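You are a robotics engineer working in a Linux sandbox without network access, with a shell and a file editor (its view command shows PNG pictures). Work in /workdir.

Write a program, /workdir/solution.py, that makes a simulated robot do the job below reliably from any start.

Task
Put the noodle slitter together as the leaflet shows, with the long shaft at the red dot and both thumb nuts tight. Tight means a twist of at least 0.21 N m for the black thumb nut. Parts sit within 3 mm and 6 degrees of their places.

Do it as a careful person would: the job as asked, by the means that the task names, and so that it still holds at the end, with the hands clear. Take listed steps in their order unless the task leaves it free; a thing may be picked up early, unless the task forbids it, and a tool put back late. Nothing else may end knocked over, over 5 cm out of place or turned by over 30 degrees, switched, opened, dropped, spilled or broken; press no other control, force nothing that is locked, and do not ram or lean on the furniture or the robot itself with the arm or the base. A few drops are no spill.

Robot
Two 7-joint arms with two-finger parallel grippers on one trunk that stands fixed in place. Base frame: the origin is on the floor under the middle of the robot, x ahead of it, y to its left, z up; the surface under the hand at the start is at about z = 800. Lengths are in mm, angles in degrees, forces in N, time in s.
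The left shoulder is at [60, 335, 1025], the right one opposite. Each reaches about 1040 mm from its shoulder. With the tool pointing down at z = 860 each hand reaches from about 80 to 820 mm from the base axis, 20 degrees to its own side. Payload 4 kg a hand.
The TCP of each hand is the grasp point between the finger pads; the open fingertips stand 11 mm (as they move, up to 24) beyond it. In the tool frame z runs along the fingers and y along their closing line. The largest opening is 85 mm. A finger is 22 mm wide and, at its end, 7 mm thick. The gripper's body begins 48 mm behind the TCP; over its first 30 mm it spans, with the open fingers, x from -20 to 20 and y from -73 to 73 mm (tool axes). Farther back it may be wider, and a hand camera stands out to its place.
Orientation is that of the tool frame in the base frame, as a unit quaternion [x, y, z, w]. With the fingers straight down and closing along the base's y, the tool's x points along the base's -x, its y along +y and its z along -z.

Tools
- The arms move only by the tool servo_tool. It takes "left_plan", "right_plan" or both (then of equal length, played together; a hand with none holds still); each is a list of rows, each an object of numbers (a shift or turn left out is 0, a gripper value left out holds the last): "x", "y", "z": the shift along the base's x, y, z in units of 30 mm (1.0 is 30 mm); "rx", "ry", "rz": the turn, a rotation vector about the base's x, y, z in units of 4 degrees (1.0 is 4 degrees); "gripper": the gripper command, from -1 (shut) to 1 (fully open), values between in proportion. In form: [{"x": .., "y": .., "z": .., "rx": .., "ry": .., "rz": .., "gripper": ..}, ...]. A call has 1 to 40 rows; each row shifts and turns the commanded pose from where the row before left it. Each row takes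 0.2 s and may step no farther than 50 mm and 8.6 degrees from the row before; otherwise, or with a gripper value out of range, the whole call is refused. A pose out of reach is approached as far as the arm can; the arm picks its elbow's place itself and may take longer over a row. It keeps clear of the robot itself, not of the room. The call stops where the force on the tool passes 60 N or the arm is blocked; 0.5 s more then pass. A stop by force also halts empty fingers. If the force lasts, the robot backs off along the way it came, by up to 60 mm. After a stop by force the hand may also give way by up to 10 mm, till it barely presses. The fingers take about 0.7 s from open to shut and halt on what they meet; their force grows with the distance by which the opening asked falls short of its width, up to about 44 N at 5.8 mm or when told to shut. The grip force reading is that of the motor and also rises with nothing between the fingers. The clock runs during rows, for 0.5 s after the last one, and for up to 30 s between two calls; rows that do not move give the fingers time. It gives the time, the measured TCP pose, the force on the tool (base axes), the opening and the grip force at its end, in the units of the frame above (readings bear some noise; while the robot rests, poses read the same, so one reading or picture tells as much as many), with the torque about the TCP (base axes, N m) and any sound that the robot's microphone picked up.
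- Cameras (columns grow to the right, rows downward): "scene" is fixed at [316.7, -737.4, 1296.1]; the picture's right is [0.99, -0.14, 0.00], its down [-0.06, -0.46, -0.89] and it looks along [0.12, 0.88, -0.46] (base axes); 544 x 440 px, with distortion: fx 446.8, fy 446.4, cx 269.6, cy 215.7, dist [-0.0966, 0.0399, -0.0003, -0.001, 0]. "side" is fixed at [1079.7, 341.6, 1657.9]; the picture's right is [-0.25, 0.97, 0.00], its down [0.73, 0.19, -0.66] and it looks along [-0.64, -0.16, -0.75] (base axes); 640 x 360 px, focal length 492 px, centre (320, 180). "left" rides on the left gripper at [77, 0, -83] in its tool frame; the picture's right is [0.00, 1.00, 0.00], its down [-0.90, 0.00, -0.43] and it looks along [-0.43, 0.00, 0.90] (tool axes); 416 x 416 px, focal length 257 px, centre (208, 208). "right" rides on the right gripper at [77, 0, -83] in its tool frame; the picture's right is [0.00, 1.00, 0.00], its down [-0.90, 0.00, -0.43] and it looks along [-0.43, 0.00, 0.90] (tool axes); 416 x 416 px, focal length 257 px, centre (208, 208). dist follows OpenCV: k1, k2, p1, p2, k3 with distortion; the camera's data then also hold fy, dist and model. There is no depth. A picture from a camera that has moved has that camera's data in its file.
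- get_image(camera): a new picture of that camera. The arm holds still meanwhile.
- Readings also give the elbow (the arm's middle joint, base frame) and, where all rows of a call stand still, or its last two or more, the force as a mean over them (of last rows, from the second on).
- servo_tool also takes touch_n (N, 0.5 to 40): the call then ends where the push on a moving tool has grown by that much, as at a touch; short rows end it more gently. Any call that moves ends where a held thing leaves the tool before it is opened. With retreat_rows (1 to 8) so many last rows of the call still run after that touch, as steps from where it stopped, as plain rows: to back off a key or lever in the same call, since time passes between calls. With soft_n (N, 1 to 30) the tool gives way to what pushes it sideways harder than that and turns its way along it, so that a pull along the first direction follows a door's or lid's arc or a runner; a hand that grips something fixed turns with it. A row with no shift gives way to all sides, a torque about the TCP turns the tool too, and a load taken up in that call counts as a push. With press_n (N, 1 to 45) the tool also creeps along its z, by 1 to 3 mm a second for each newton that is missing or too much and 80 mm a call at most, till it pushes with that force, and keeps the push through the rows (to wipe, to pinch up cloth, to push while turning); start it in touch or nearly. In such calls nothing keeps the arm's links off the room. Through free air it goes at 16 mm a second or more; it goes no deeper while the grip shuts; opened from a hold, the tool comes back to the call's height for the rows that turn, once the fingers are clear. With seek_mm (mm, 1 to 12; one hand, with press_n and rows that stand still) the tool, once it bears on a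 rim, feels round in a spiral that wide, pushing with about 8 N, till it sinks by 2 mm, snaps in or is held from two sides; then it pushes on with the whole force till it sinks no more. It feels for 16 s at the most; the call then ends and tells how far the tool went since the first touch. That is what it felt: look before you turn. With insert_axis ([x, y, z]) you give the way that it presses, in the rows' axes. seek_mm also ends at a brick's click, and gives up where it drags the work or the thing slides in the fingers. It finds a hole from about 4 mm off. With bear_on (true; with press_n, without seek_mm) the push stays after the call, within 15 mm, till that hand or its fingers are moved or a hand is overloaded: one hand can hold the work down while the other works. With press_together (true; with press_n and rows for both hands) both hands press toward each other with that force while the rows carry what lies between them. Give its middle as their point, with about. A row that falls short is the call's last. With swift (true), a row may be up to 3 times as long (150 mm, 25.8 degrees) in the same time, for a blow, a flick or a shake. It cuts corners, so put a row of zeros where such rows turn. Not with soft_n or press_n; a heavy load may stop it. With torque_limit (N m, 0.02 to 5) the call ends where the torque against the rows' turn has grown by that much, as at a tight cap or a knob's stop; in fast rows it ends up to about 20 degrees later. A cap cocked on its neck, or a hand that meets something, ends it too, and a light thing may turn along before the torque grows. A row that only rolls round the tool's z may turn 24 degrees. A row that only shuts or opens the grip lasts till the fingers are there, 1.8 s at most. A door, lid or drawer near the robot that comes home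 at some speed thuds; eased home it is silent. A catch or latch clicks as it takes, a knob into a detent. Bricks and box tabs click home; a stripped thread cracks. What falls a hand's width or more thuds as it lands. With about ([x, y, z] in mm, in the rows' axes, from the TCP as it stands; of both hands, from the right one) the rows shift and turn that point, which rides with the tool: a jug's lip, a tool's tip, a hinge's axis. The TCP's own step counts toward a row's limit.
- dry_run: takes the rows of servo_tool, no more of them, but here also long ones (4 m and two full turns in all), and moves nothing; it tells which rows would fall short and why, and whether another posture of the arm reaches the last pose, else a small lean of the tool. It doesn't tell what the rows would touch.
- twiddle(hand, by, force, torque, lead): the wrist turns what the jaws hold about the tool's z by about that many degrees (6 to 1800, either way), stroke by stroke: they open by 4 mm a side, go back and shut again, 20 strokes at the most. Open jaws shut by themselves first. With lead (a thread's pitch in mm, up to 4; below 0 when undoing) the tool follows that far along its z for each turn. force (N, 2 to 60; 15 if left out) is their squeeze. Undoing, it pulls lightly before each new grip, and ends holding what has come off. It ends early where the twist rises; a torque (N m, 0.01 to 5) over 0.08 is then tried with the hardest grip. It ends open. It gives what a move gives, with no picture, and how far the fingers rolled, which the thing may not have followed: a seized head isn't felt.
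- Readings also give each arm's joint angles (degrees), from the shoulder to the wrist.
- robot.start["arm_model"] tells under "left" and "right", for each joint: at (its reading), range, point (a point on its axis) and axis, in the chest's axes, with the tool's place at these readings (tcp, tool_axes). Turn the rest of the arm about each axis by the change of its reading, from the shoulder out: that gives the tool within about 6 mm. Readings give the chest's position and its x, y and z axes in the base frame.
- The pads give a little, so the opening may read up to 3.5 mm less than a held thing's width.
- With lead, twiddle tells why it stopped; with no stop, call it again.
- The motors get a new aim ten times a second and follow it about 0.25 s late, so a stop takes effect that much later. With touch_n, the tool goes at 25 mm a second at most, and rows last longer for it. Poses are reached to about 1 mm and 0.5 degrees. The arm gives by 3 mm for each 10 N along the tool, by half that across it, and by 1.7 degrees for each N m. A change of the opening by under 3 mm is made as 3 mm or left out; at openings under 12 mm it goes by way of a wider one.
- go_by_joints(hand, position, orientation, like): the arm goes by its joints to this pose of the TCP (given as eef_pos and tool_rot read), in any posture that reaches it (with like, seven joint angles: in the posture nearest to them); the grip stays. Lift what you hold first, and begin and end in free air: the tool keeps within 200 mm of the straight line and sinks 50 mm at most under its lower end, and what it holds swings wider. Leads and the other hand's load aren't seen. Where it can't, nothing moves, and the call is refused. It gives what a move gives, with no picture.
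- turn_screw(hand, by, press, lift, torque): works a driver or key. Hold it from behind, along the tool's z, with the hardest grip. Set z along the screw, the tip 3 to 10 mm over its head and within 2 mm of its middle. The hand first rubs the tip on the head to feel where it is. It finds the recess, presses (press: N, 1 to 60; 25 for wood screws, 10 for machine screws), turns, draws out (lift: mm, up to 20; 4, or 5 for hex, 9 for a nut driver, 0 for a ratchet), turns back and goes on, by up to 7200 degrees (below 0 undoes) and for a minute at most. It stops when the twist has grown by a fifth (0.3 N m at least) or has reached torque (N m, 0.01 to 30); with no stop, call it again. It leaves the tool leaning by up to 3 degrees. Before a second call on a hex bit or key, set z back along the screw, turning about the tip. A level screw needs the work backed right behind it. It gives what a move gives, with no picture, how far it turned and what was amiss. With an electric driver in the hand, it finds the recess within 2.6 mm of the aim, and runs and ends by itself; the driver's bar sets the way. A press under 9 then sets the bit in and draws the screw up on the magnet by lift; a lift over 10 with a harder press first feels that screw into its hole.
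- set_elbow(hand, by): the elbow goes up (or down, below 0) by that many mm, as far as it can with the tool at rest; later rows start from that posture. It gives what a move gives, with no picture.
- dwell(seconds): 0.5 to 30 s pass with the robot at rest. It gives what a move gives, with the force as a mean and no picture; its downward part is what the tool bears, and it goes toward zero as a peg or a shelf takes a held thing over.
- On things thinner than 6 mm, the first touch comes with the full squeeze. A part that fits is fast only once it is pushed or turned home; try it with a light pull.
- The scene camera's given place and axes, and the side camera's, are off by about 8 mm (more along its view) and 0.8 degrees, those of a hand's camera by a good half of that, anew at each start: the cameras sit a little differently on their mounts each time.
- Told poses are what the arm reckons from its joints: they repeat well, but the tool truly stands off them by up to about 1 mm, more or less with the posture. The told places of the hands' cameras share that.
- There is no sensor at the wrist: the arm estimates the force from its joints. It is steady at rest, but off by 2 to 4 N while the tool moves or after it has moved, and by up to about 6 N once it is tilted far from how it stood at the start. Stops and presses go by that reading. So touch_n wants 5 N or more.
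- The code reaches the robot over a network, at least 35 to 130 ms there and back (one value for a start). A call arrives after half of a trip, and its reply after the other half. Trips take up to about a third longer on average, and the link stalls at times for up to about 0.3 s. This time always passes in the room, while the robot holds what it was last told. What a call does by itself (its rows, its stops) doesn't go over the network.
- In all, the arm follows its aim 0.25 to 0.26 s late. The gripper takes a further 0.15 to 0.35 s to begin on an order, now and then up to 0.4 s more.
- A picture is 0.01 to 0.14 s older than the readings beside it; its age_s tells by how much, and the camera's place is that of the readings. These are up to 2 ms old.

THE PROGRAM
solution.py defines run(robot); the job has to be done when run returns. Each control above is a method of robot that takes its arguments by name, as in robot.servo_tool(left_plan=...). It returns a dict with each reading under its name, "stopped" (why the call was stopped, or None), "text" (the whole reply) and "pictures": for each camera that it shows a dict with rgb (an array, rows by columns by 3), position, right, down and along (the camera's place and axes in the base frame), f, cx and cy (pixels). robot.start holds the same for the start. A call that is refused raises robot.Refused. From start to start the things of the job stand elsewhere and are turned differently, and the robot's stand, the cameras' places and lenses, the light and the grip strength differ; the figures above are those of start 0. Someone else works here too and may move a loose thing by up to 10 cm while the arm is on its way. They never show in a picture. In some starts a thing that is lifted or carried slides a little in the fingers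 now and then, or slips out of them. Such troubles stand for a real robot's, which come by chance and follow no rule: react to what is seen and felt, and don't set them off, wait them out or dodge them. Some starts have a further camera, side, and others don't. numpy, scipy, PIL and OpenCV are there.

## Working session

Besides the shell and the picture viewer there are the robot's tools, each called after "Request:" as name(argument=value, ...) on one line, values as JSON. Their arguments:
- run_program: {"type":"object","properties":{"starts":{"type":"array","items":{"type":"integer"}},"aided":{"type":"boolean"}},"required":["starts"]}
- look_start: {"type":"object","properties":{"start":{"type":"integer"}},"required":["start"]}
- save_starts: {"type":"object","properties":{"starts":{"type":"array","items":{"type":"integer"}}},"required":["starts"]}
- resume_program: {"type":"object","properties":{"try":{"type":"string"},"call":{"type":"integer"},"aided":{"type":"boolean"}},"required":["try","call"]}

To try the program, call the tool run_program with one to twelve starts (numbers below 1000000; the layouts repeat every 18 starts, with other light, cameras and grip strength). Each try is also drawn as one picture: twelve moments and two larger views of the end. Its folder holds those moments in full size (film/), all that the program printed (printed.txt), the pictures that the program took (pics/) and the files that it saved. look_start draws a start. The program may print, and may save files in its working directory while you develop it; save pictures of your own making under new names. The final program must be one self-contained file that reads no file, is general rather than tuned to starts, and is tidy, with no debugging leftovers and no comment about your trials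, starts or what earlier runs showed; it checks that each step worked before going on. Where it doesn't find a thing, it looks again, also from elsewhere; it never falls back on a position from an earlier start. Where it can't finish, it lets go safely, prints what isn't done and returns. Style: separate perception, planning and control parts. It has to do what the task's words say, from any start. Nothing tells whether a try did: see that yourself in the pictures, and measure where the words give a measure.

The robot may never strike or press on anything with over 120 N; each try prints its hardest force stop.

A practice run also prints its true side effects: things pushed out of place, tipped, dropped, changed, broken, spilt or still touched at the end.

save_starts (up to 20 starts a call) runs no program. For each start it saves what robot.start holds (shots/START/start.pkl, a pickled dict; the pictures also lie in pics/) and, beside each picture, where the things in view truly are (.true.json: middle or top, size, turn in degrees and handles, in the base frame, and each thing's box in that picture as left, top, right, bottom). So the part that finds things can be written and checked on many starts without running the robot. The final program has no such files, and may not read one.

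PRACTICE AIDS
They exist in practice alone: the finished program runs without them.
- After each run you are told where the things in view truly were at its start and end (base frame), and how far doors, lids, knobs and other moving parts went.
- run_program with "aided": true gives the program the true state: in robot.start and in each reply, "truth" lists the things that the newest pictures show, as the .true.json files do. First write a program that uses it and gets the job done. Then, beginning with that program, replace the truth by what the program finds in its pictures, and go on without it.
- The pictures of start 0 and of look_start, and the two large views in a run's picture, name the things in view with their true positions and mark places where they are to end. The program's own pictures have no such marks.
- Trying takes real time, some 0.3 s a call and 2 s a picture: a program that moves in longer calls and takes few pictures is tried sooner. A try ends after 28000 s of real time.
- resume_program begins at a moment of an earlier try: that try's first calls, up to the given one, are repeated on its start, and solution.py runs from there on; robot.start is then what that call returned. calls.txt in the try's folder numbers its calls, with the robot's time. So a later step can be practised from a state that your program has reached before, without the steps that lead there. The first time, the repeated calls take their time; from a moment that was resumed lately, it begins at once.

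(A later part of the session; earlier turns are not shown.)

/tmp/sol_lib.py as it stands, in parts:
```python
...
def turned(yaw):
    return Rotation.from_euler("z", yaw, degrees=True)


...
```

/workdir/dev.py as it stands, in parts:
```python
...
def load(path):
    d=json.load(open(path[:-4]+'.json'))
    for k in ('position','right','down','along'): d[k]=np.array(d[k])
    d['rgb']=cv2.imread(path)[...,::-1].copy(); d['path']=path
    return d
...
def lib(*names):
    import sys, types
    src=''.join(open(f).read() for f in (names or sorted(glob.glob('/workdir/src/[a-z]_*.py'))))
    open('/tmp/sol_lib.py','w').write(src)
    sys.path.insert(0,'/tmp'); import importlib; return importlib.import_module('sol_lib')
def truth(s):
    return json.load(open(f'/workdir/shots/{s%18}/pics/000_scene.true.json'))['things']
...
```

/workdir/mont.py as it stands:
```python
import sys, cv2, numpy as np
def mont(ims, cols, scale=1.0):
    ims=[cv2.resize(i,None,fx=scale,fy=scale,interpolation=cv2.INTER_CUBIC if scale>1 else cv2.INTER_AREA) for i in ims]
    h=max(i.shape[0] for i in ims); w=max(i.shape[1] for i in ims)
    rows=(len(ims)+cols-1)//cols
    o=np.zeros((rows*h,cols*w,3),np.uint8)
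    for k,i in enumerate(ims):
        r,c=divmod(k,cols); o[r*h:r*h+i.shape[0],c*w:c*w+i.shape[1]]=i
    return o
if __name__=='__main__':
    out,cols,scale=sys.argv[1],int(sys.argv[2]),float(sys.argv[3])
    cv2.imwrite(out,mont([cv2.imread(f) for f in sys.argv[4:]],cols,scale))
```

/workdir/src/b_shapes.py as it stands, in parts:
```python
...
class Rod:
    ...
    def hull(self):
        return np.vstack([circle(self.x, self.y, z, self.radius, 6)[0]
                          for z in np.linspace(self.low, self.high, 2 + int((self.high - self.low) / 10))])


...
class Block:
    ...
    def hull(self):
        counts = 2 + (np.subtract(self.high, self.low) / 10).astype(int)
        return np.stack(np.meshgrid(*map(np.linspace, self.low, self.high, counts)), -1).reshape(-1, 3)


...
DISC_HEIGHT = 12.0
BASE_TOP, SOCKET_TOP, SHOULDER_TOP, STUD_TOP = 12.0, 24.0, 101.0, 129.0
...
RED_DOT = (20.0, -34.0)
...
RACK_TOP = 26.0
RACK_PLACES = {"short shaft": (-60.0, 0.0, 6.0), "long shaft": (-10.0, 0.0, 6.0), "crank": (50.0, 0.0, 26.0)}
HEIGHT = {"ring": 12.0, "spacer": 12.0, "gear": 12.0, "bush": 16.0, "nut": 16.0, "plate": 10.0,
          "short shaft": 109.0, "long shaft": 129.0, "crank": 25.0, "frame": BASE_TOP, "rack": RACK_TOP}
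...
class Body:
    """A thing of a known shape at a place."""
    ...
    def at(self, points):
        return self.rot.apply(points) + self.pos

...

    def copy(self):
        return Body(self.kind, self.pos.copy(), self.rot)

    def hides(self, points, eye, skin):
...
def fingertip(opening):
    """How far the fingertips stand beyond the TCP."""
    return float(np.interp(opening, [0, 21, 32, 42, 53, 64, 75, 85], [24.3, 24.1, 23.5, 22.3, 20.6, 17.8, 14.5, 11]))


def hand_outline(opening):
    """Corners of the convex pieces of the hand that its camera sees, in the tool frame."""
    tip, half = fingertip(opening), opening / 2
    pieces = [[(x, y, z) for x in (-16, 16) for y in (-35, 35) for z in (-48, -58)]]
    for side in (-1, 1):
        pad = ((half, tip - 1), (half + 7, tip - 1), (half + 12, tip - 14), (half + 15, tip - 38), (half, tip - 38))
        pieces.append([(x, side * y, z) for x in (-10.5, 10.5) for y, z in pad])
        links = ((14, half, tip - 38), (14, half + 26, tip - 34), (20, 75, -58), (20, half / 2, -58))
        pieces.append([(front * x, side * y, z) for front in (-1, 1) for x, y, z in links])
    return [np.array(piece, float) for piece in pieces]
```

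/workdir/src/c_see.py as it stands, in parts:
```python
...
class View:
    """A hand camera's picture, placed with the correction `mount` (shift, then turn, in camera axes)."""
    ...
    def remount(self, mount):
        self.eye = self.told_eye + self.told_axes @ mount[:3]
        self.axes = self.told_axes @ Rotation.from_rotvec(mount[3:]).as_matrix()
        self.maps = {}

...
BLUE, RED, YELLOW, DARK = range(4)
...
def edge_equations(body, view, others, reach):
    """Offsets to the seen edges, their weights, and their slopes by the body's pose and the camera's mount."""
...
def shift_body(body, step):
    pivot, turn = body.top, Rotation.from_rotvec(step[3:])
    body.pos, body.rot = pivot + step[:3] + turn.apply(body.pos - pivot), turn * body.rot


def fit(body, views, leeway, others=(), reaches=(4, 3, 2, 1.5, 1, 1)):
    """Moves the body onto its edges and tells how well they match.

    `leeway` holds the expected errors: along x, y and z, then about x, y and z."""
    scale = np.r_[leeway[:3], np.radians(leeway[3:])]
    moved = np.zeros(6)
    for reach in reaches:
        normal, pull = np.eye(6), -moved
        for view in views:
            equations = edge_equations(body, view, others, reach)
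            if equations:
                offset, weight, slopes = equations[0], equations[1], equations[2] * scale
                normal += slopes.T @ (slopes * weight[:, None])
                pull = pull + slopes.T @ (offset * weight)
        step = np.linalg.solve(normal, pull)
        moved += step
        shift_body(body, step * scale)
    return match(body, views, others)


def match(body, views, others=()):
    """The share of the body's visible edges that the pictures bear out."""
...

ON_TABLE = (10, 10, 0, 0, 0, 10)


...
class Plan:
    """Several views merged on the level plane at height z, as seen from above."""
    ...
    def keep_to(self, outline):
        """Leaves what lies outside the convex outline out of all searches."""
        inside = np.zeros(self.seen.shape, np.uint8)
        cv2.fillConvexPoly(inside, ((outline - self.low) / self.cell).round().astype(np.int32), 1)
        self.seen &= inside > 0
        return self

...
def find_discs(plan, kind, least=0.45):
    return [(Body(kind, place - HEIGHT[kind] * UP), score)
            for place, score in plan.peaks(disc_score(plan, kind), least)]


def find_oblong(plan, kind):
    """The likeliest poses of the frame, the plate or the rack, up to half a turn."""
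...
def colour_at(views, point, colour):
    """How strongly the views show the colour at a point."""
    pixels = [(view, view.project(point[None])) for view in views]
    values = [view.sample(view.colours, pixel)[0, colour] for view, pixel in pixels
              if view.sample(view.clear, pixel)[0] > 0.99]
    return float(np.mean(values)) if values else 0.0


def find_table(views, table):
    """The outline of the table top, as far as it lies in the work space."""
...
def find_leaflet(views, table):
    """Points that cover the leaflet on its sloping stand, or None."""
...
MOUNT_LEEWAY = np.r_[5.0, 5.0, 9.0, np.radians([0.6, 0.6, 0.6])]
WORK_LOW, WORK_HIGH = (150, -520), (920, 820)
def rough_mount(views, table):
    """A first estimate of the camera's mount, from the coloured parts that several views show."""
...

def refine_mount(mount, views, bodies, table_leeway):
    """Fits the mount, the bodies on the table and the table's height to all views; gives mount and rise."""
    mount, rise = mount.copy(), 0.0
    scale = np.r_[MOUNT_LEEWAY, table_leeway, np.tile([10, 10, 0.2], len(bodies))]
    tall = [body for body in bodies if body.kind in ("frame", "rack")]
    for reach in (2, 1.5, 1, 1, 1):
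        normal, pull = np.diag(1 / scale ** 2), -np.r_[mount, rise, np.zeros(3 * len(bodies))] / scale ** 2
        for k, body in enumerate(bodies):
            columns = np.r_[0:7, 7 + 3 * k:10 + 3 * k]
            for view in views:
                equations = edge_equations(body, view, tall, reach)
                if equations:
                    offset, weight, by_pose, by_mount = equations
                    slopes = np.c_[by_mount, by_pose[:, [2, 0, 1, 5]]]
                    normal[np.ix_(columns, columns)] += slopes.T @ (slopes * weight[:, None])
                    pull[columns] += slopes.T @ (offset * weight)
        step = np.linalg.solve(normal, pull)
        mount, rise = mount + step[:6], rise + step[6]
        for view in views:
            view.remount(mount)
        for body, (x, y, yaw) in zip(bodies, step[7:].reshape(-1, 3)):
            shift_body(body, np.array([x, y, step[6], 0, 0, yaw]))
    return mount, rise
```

View /workdir/v/b.png

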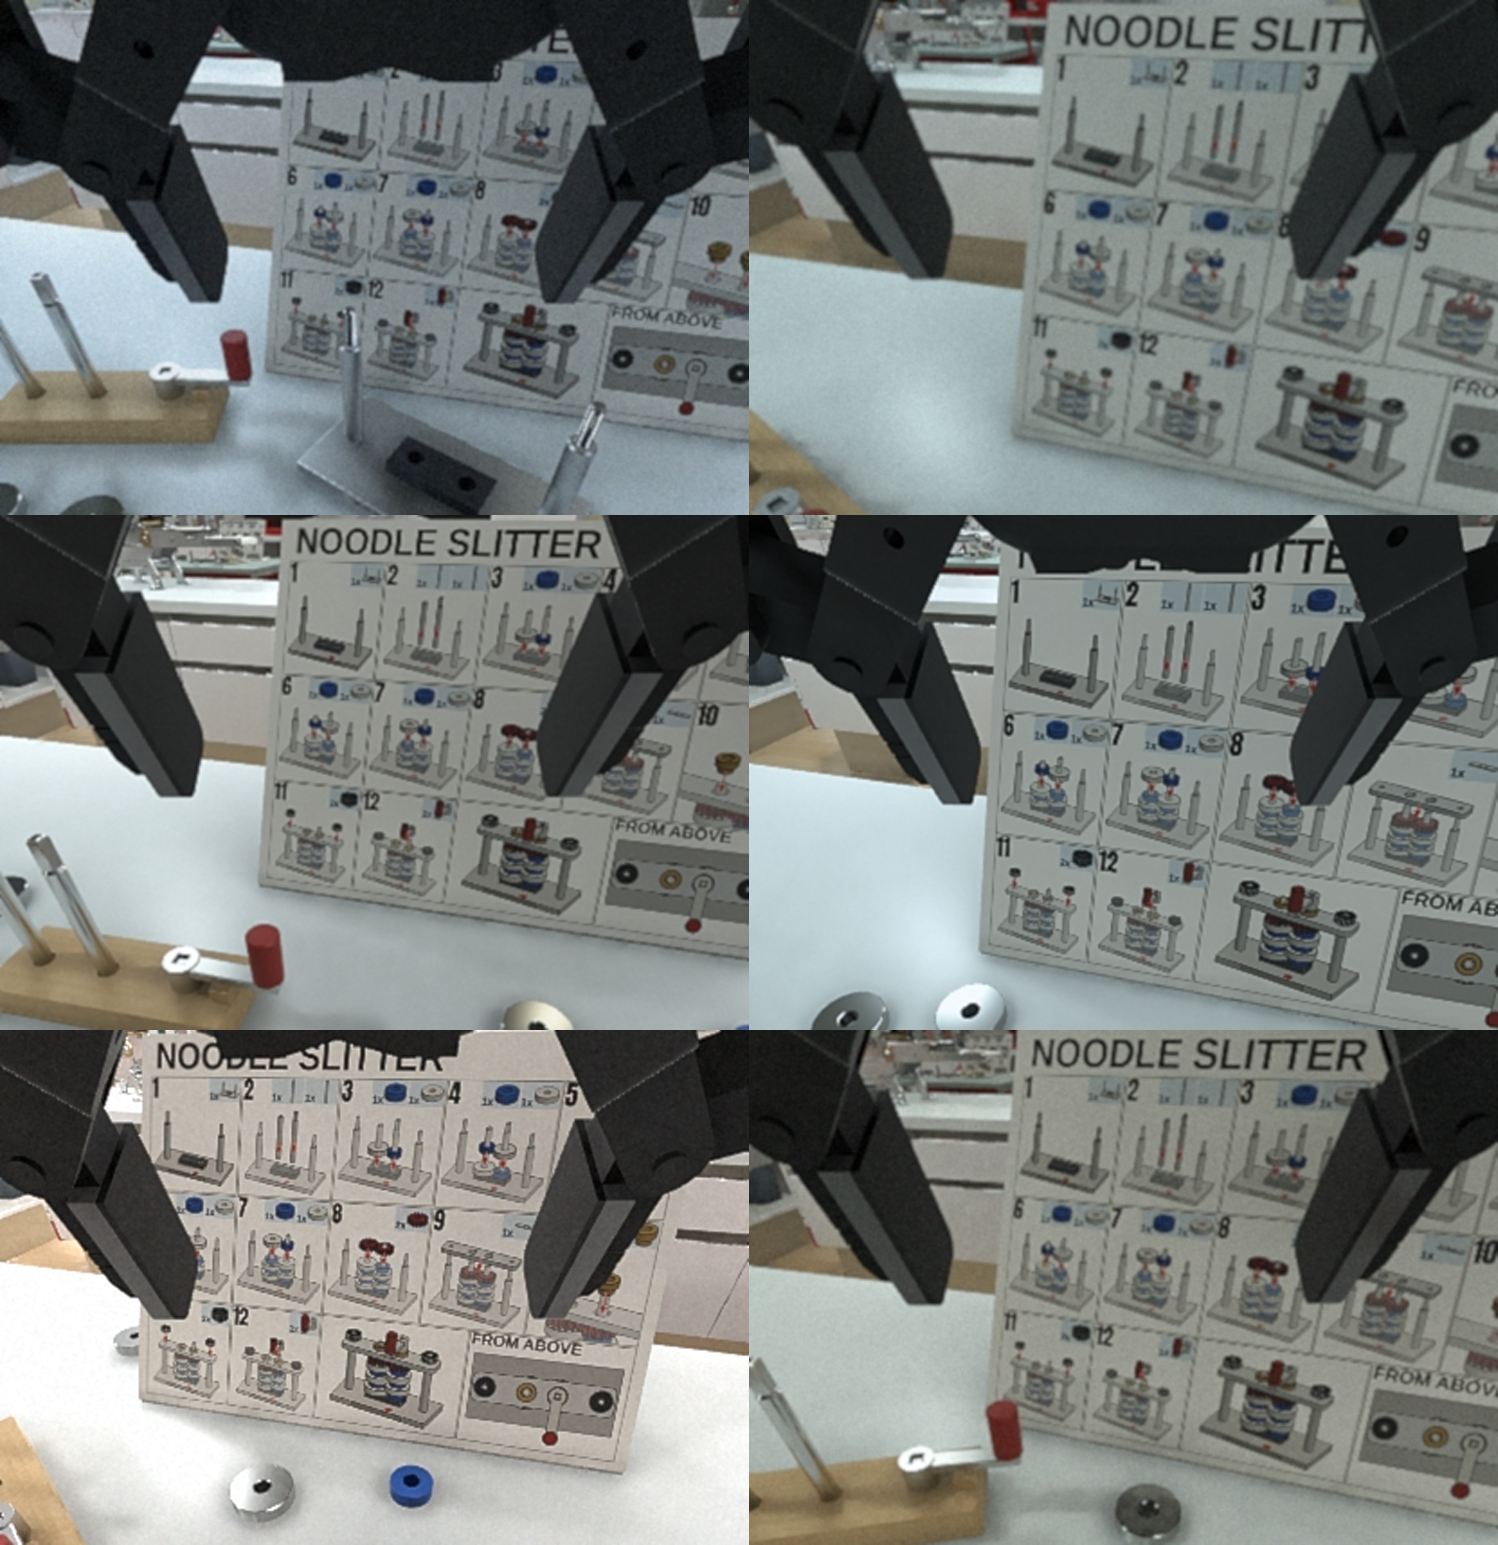

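```bash
cd /workdir && python3 -c "
import pickle,numpy as np
for s in range(18):
    d=pickle.load(open(f'shots/{s}/start.pkl','rb'))
    print(s,d['chest position'],d['left_eef_pos'],d['right_eef_pos'])
m=d['arm_model']['left']
print(m if not isinstance(m,dict) else {k:v for k,v in m.items()})
"; nproc; free -g | head -2; cat runs/007_start3/calls.txt | head -8
```

```text
0 [0.1, -0.1, 1024.8] [402.7, 221.9, 1102.1] [359.4, -110.4, 1151.5]
1 [-0.0, 0.1, 1025.0] [393.3, 238.3, 1140.2] [417.7, -191.9, 1126.6]
2 [-0.1, 0.0, 1024.8] [454.3, 358.9, 1078.6] [374.7, -35.0, 1151.5]
3 [-0.1, -0.1, 1024.9] [406.1, 215.4, 1140.8] [423.3, -179.8, 1104.1]
4 [-0.0, -0.0, 1024.7] [504.2, 202.6, 1056.4] [446.5, -110.2, 1083.5]
5 [-0.1, 0.1, 1024.7] [380.6, 258.8, 1144.6] [448.0, -104.1, 1060.5]
6 [-0.0, 0.0, 1024.6] [424.2, 177.8, 1129.8] [470.9, -271.4, 1065.4]
7 [-0.1, -0.0, 1024.6] [387.4, 248.7, 1154.1] [360.8, -109.2, 1152.0]
8 [-0.1, -0.0, 1024.8] [436.7, 323.1, 1096.3] [448.5, -101.6, 1087.7]
9 [-0.0, 0.1, 1024.7] [399.5, 228.2, 1159.7] [425.7, -173.7, 1100.5]
10 [0.0, -0.0, 1024.9] [545.4, 438.3, 1060.4] [444.8, -117.2, 1126.5]
11 [-0.0, -0.0, 1024.9] [427.3, 170.2, 1095.3] [429.8, -163.1, 1138.6]
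12 [-0.1, 0.2, 1024.6] [394.3, 237.0, 1153.4] [434.9, -149.3, 1089.8]
13 [0.1, -0.1, 1024.9] [392.9, 239.1, 1155.5] [450.4, -92.1, 1059.3]
14 [0.1, -0.3, 1024.8] [414.7, 197.9, 1148.9] [429.8, -161.8, 1143.0]
15 [0.0, -0.0, 1025.0] [442.7, 124.8, 1136.4] [398.3, -229.9, 1127.8]
16 [0.0, -0.1, 1025.0] [419.2, 190.0, 1099.0] [418.6, -190.6, 1073.4]
17 [-0.0, 0.1, 1024.9] [358.7, 114.2, 1147.2] [419.2, -189.2, 1102.7]
{'at': [33.91, 7.5, -2.07, 79.82, 0.27, 92.69, 143.99], 'range': [[-175.0, 175.0], [-126.0, 126.0], [-175.0, 175.0], [2.0, 145.0], [-175.0, 175.0], [-117.0, 117.0], [-175.0, 175.0]], 'point': [[60.0, 330.0, -128.4], [63.0, 334.5, 0.0], [89.3, 324.4, 208.6], [108.4, 303.9, 417.2], [273.2, 176.6, 427.0], [358.8, 114.3, 431.9], [358.6, 114.2, 264.5]], 'axis': [[0.0, 0.0, -1.0], [0.5579, 0.8299, 0.0], [0.1083, -0.0728, 0.9914], [0.5872, 0.8094, -0.0047], [0.8087, -0.5864, 0.0468], [0.587, 0.8096, 0.0], [-0.0001, 0.0, -1.0]], 'slides': [False, False, False, False, False, False, False], 'tcp': [358.6, 114.2, 122.4], 'tool_axes': [[-1.0, -0.001, 0.0001], [-0.001, 1.0, 0.0], [-0.0001, 0.0, -1.0]]}
2
               total        used        free      shared  buff/cache   available
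Mem:               3           0           3           0           0           3
1 7.5 s go_by_joints
2 15.4 s go_by_joints
3 17.1 s servo_tool
4 17.2 s get_image
5 19.3 s servo_tool
6 19.4 s get_image
7 22.9 s servo_tool
8 23.0 s get_image
```

```bash
cd /workdir && python3 - <<'EOF'
import re
p='src/b_shapes.py'; s=open(p).read()
s=s.replace('''    def copy(self):
        return Body(self.kind, self.pos.copy(), self.rot)
''','''    def out_of(self, pos, rot):
        """The body, so far given in the axes that stand at pos and rot, in the base frame."""
        return Body(self.kind, pos + rot.apply(self.pos), rot * self.rot)

    def into(self, pos, rot):
        """The body in the axes that stand at pos and rot."""
        return Body(self.kind, rot.inv().apply(self.pos - pos), rot.inv() * self.rot)

    def copy(self):
        return Body(self.kind, self.pos.copy(), self.rot)
''')
s=s.replace('''def hand_outline(opening):''','''def hand_boxes(opening):
    """Opposite corners of boxes that enclose the hand, its camera and the wrist, in the tool frame."""
    tip, half = fingertip(opening), opening / 2
    boxes = [((-20, -73, -78), (20, 73, -40)), ((-52, -45, -115), (100, 45, -72)), ((-55, -55, -400), (78, 55, -115))]
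    for x, out, low, high in ((11, 9, tip - 14, tip), (11, 15, tip - 38, tip - 14), (19, 27, -48, tip - 35)):
        boxes += [((-x, half, low), (x, half + out, high)), ((-x, -half - out, low), (x, -half, high))]
    return np.array(boxes, float)


def hand_outline(opening):''')
open(p,'w').write(s)

p='src/c_see.py'; s=open(p).read()
s=s.replace('''def fit(body, views, leeway, others=(), reaches=(4, 3, 2, 1.5, 1, 1)):
    """Moves the body onto its edges and tells how well they match.

    `leeway` holds the expected errors: along x, y and z, then about x, y and z."""
    scale = np.r_[leeway[:3], np.radians(leeway[3:])]
    moved = np.zeros(6)''','''def fit(body, views, leeway, others=(), yaw=0.0, reaches=(4, 3, 2, 1.5, 1, 1)):
    """Moves the body onto its edges and tells how well they match.

    `leeway` holds the expected errors: along, then about the x, y and z axes turned by `yaw`."""
    scale = np.kron(np.eye(2), turned(yaw).as_matrix()) * np.r_[leeway[:3], np.radians(leeway[3:])]
    moved = np.zeros(6)''')
s=s.replace("equations[2] * scale\n                normal += slopes.T","equations[2] @ scale\n                normal += slopes.T")
s=s.replace("        shift_body(body, step * scale)\n    return match","        shift_body(body, scale @ step)\n    return match")
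old=s[s.index("def refine_mount("):]
new='''def refine_mount(mount, views, bodies, rise):
    """Fits the mount and the bodies on the table to all views, the table being `rise` higher than thought."""
    scale = np.r_[MOUNT_LEEWAY, np.tile([10, 10, 0.2], len(bodies))]
    tall = [body for body in bodies if body.kind in ("frame", "rack")]
    for reach in (2, 1.5, 1, 1, 1):
        normal, pull = np.diag(1 / scale ** 2), -np.r_[mount, np.zeros(3 * len(bodies))] / scale ** 2
        for k, body in enumerate(bodies):
            columns = np.r_[0:6, 6 + 3 * k:9 + 3 * k]
            for view in views:
                equations = edge_equations(body, view, tall, reach)
                if equations:
                    offset, weight, by_pose, by_mount = equations
                    slopes = np.c_[by_mount, by_pose[:, [0, 1, 5]]]
                    normal[np.ix_(columns, columns)] += slopes.T @ (slopes * weight[:, None])
                    pull[columns] += slopes.T @ ((offset - rise * by_pose[:, 2]) * weight)
        step = np.linalg.solve(normal, pull)
        mount = mount + step[:6]
        for view in views:
            view.remount(mount)
        for body, (x, y, yaw) in zip(bodies, step[6:].reshape(-1, 3)):
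            shift_body(body, np.array([x, y, rise, 0, 0, yaw]))
        rise = 0.0
    return mount


# ---- The scene ------------------------------------------------------------------------

DISCS = ("spacer", "gear", "bush", "nut", "ring")
LEAST_MATCH = 0.3


class Scene:
    """What is known of the table and the things on it."""

    def __init__(self, table):
        self.table = table
        self.outline = self.frame = self.rack = None
        self.leaflet = np.zeros((0, 3))
        self.loose = []
        self.built = []

    def on_frame(self, part):
        return part.out_of(self.frame.pos, self.frame.rot)

    def bodies(self):
        return [body for body in (self.frame, self.rack) if body] + self.loose + list(map(self.on_frame, self.built))

    def obstacles(self, but=None):
        return np.vstack([self.leaflet] + [body.hull() for body in self.bodies() if body is not but])

    def taken(self, place, margin):
        """Whether a known thing stands within the margin of this place."""
        return bool((np.linalg.norm(self.obstacles()[:, :2] - place[:2], axis=1) < margin).any())

    def take_stock(self, views):
        """Finds all things anew."""
        if self.outline is None:
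            self.outline = find_table(views, self.table)
        plans = {height: Plan(views, WORK_LOW, WORK_HIGH, self.table + height, 2.0).keep_to(self.outline)
                 for height in (DISC_HEIGHT, HEIGHT["nut"], RACK_TOP)}
        self.loose = []
        self.frame = self.find_ended(views, plans[DISC_HEIGHT], "frame", (*RED_DOT, BASE_TOP)) or self.frame
        self.rack = self.find_ended(views, plans[RACK_TOP], "rack", KNOB_IN_RACK) or self.rack
        built = [part.kind for part in self.built]
        if self.rack:
            racked = [Body(kind, np.array(place)).out_of(self.rack.pos, self.rack.rot)
                      for kind, place in RACK_PLACES.items() if kind not in built]
            self.loose = [part for part in racked if fit(part, views, IN_RACK, racked + [self.rack]) > LEAST_MATCH]
        if "plate" not in built:
            self.add_best(views, find_oblong(plans[DISC_HEIGHT], "plate"), 1)
        for kind in DISCS:
            self.add_best(views, find_discs(plans[HEIGHT[kind]], kind), COUNT[kind] - built.count(kind))

    def add_best(self, views, candidates, count):
        known = self.bodies()
        rated = [(score + fit(body, views, ON_TABLE, known), body) for body, score in candidates
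                 if not self.taken(body.pos, 9) and score > 0.45]
        rated.sort(key=lambda pair: -pair[0])
        self.loose += [body for rating, body in rated[:count] if rating > 0.9]

    def find_ended(self, views, plan, kind, red_mark):
        """The frame or the rack, turned the way that its red mark shows."""
        candidates = find_oblong(plan, kind)
        if not candidates or candidates[0][1] < 0.45:
            return None
        body = candidates[0][0]
        ways = [body, Body(kind, body.pos, turned(body.yaw + 180))]
        body = max(ways, key=lambda way: colour_at(views, way.at(red_mark), RED))
        fit(body, views, ON_TABLE)
        return body
'''
s=s.replace(old,new)
s=s.replace("ON_TABLE = (10, 10, 0, 0, 0, 10)","ON_TABLE = (10, 10, 0, 0, 0, 10)\nIN_RACK = (0.5, 0.5, 0.3, 0.5, 0.5, 2)")
open(p,'w').write(s)
p='src/b_shapes.py'; s=open(p).read()
s=s.replace('''HEIGHT = {"ring"''','''KNOB_IN_RACK = (110.0, 0.0, 70.0)
COUNT = {"ring": 5, "spacer": 5, "gear": 2, "bush": 2, "nut": 2}
HEIGHT = {"ring"''')
open(p,'w').write(s)
EOF
cat > t1.py <<'EOF'
from dev import *
S=lib()
ims=[]
for f in sorted(glob.glob('runs/007*/views.pkl')):
    s=int(f.split('start')[1].split('/')[0]); P=pickle.load(open(f,'rb')); T=truth(s)
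    t0=time.time()
    V={h:[S.View(p,np.zeros(6),p['tcp'],85) for p in P if p['side']==h] for h in ('left','right')}
    M={}
    M['left'],table=S.rough_mount(V['left'],800); M['right'],t2=S.rough_mount(V['right'],table)
    sc=S.Scene(table); A=V['left']+V['right']
    sc.leaflet=S.find_leaflet(V['left'],table)
    sc.take_stock(A)
    t1=time.time()
    M['left']=S.refine_mount(M['left'],V['left'],sc.bodies(),800-table)
    M['right']=S.refine_mount(M['right'],V['right'],[b.copy() for b in sc.bodies()],0)
    sc.table=800
    print(s,round(table,1),round(t2,1),len(sc.loose),M['left']*[1,1,1,57,57,57],M['right']*[1,1,1,57,57,57],round(t1-t0,1),round(time.time()-t1,1))
    sc.take_stock(A)
    print('  ',[(b.kind,round(S.match(b,A,sc.bodies()),2)) for b in sc.bodies()])
    pickle.dump((M,[(b.kind,b.pos,b.rot.as_quat()) for b in sc.bodies()]),open(f'v/cal{s}.pkl','wb'))
EOF
python3 t1.py; python3 -c "
from dev import *
print(truth(3)[0],truth(3)[5])"
```

```text
12 796.3 797.4 20 [ 1.22  2.61 -9.57 -0.23  0.06 -0.15] [-2.23 -1.82  3.33 -0.03  0.34  0.09] 18.7 1.1
   [('frame', 0.56), ('rack', 0.57), ('short shaft', 0.39), ('long shaft', 0.43), ('crank', 0.64), ('plate', 0.63), ('spacer', 0.74), ('spacer', 0.74), ('spacer', 0.68), ('spacer', 0.67), ('spacer', 0.67), ('gear', 0.56), ('gear', 0.56), ('bush', 0.6), ('bush', 0.59), ('nut', 0.68), ('nut', 0.63), ('ring', 0.6), ('ring', 0.55), ('ring', 0.55), ('ring', 0.52), ('ring', 0.52)]
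14 796.7 794.0 20 [-0.5   0.04  0.84 -0.21 -0.3  -0.04] [ 4.14 -1.53  4.27  0.   -0.31  0.47] 16.9 1.1
   [('frame', 0.5), ('rack', 0.4), ('short shaft', 0.43), ('long shaft', 0.42), ('crank', 0.56), ('plate', 0.59), ('spacer', 0.72), ('spacer', 0.66), ('spacer', 0.62), ('spacer', 0.6), ('spacer', 0.54), ('gear', 0.46), ('gear', 0.44), ('bush', 0.61), ('bush', 0.59), ('nut', 0.59), ('nut', 0.56), ('ring', 0.67), ('ring', 0.49), ('ring', 0.49), ('ring', 0.46), ('ring', 0.47)]
17 796.4 794.1 20 [-1.24  0.09  0.64  0.01 -0.25  0.14] [ 1.65  5.5  -3.74  0.13 -0.1   0.24] 15.3 1.2
   [('frame', 0.59), ('rack', 0.64), ('short shaft', 0.56), ('long shaft', 0.57), ('crank', 0.65), ('plate', 0.49), ('spacer', 0.68), ('spacer', 0.62), ('spacer', 0.62), ('spacer', 0.61), ('spacer', 0.63), ('gear', 0.52), ('gear', 0.49), ('bush', 0.61), ('bush', 0.55), ('nut', 0.65), ('nut', 0.6), ('ring', 0.61), ('ring', 0.6), ('ring', 0.59), ('ring', 0.58), ('ring', 0.53)]
3 794.8 794.3 20 [ 1.4   1.65 -8.96  0.51  0.48 -0.07] [ 0.37  1.96 -7.77 -0.05 -0.17 -0.25] 18.8 1.2
   [('frame', 0.58), ('rack', 0.68), ('short shaft', 0.61), ('long shaft', 0.55), ('crank', 0.67), ('plate', 0.67), ('spacer', 0.77), ('spacer', 0.7), ('spacer', 0.7), ('spacer', 0.71), ('spacer', 0.67), ('gear', 0.54), ('gear', 0.53), ('bush', 0.68), ('bush', 0.65), ('nut', 0.71), ('nut', 0.71), ('ring', 0.68), ('ring', 0.65), ('ring', 0.66), ('ring', 0.67), ('ring', 0.58)]
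5 796.5 794.6 20 [-6.05  1.83 -1.99  0.15  0.75  0.01] [-5.77  1.51 -5.88  0.02  0.09 -0.18] 19.9 1.3
   [('frame', 0.66), ('rack', 0.51), ('short shaft', 0.49), ('long shaft', 0.54), ('crank', 0.68), ('plate', 0.62), ('spacer', 0.76), ('spacer', 0.73), ('spacer', 0.72), ('spacer', 0.76), ('spacer', 0.7), ('gear', 0.59), ('gear', 0.57), ('bush', 0.6), ('bush', 0.61), ('nut', 0.75), ('nut', 0.7), ('ring', 0.72), ('ring', 0.66), ('ring', 0.68), ('ring', 0.66), ('ring', 0.53)]
7 795.5 799.6 20 [-0.52 -1.47  3.84 -0.31  0.08  0.18] [-0.56 -0.63  3.5  -0.01  0.38 -0.22] 20.6 2.1
   [('frame', 0.51), ('rack', 0.45), ('short shaft', 0.49), ('long shaft', 0.58), ('crank', 0.6), ('plate', 0.59), ('spacer', 0.69), ('spacer', 0.67), ('spacer', 0.66), ('spacer', 0.59), ('spacer', 0.59), ('gear', 0.55), ('gear', 0.49), ('bush', 0.59), ('bush', 0.54), ('nut', 0.58), ('nut', 0.55), ('ring', 0.57), ('ring', 0.58), ('ring', 0.54), ('ring', 0.5), ('ring', 0.54)]
{'name': 'slitter frame', 'centre': [429.0, 92.0, 865.0], 'size': [190.0, 90.0, 129.0], 'yaw': 78.0, 'tilt': 0, 'foot_top_z': [800.0, 929.0], 'box': [245, 151, 310, 225]} {'name': 'steel slitting ring', 'centre': [399.0, 525.0, 806.0], 'size': [46.0, 46.0, 12.0], 'yaw': -124.0, 'tilt': 0, 'foot_top_z': [800.0, 812.0], 'box': [214, 302, 241, 324]}
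```

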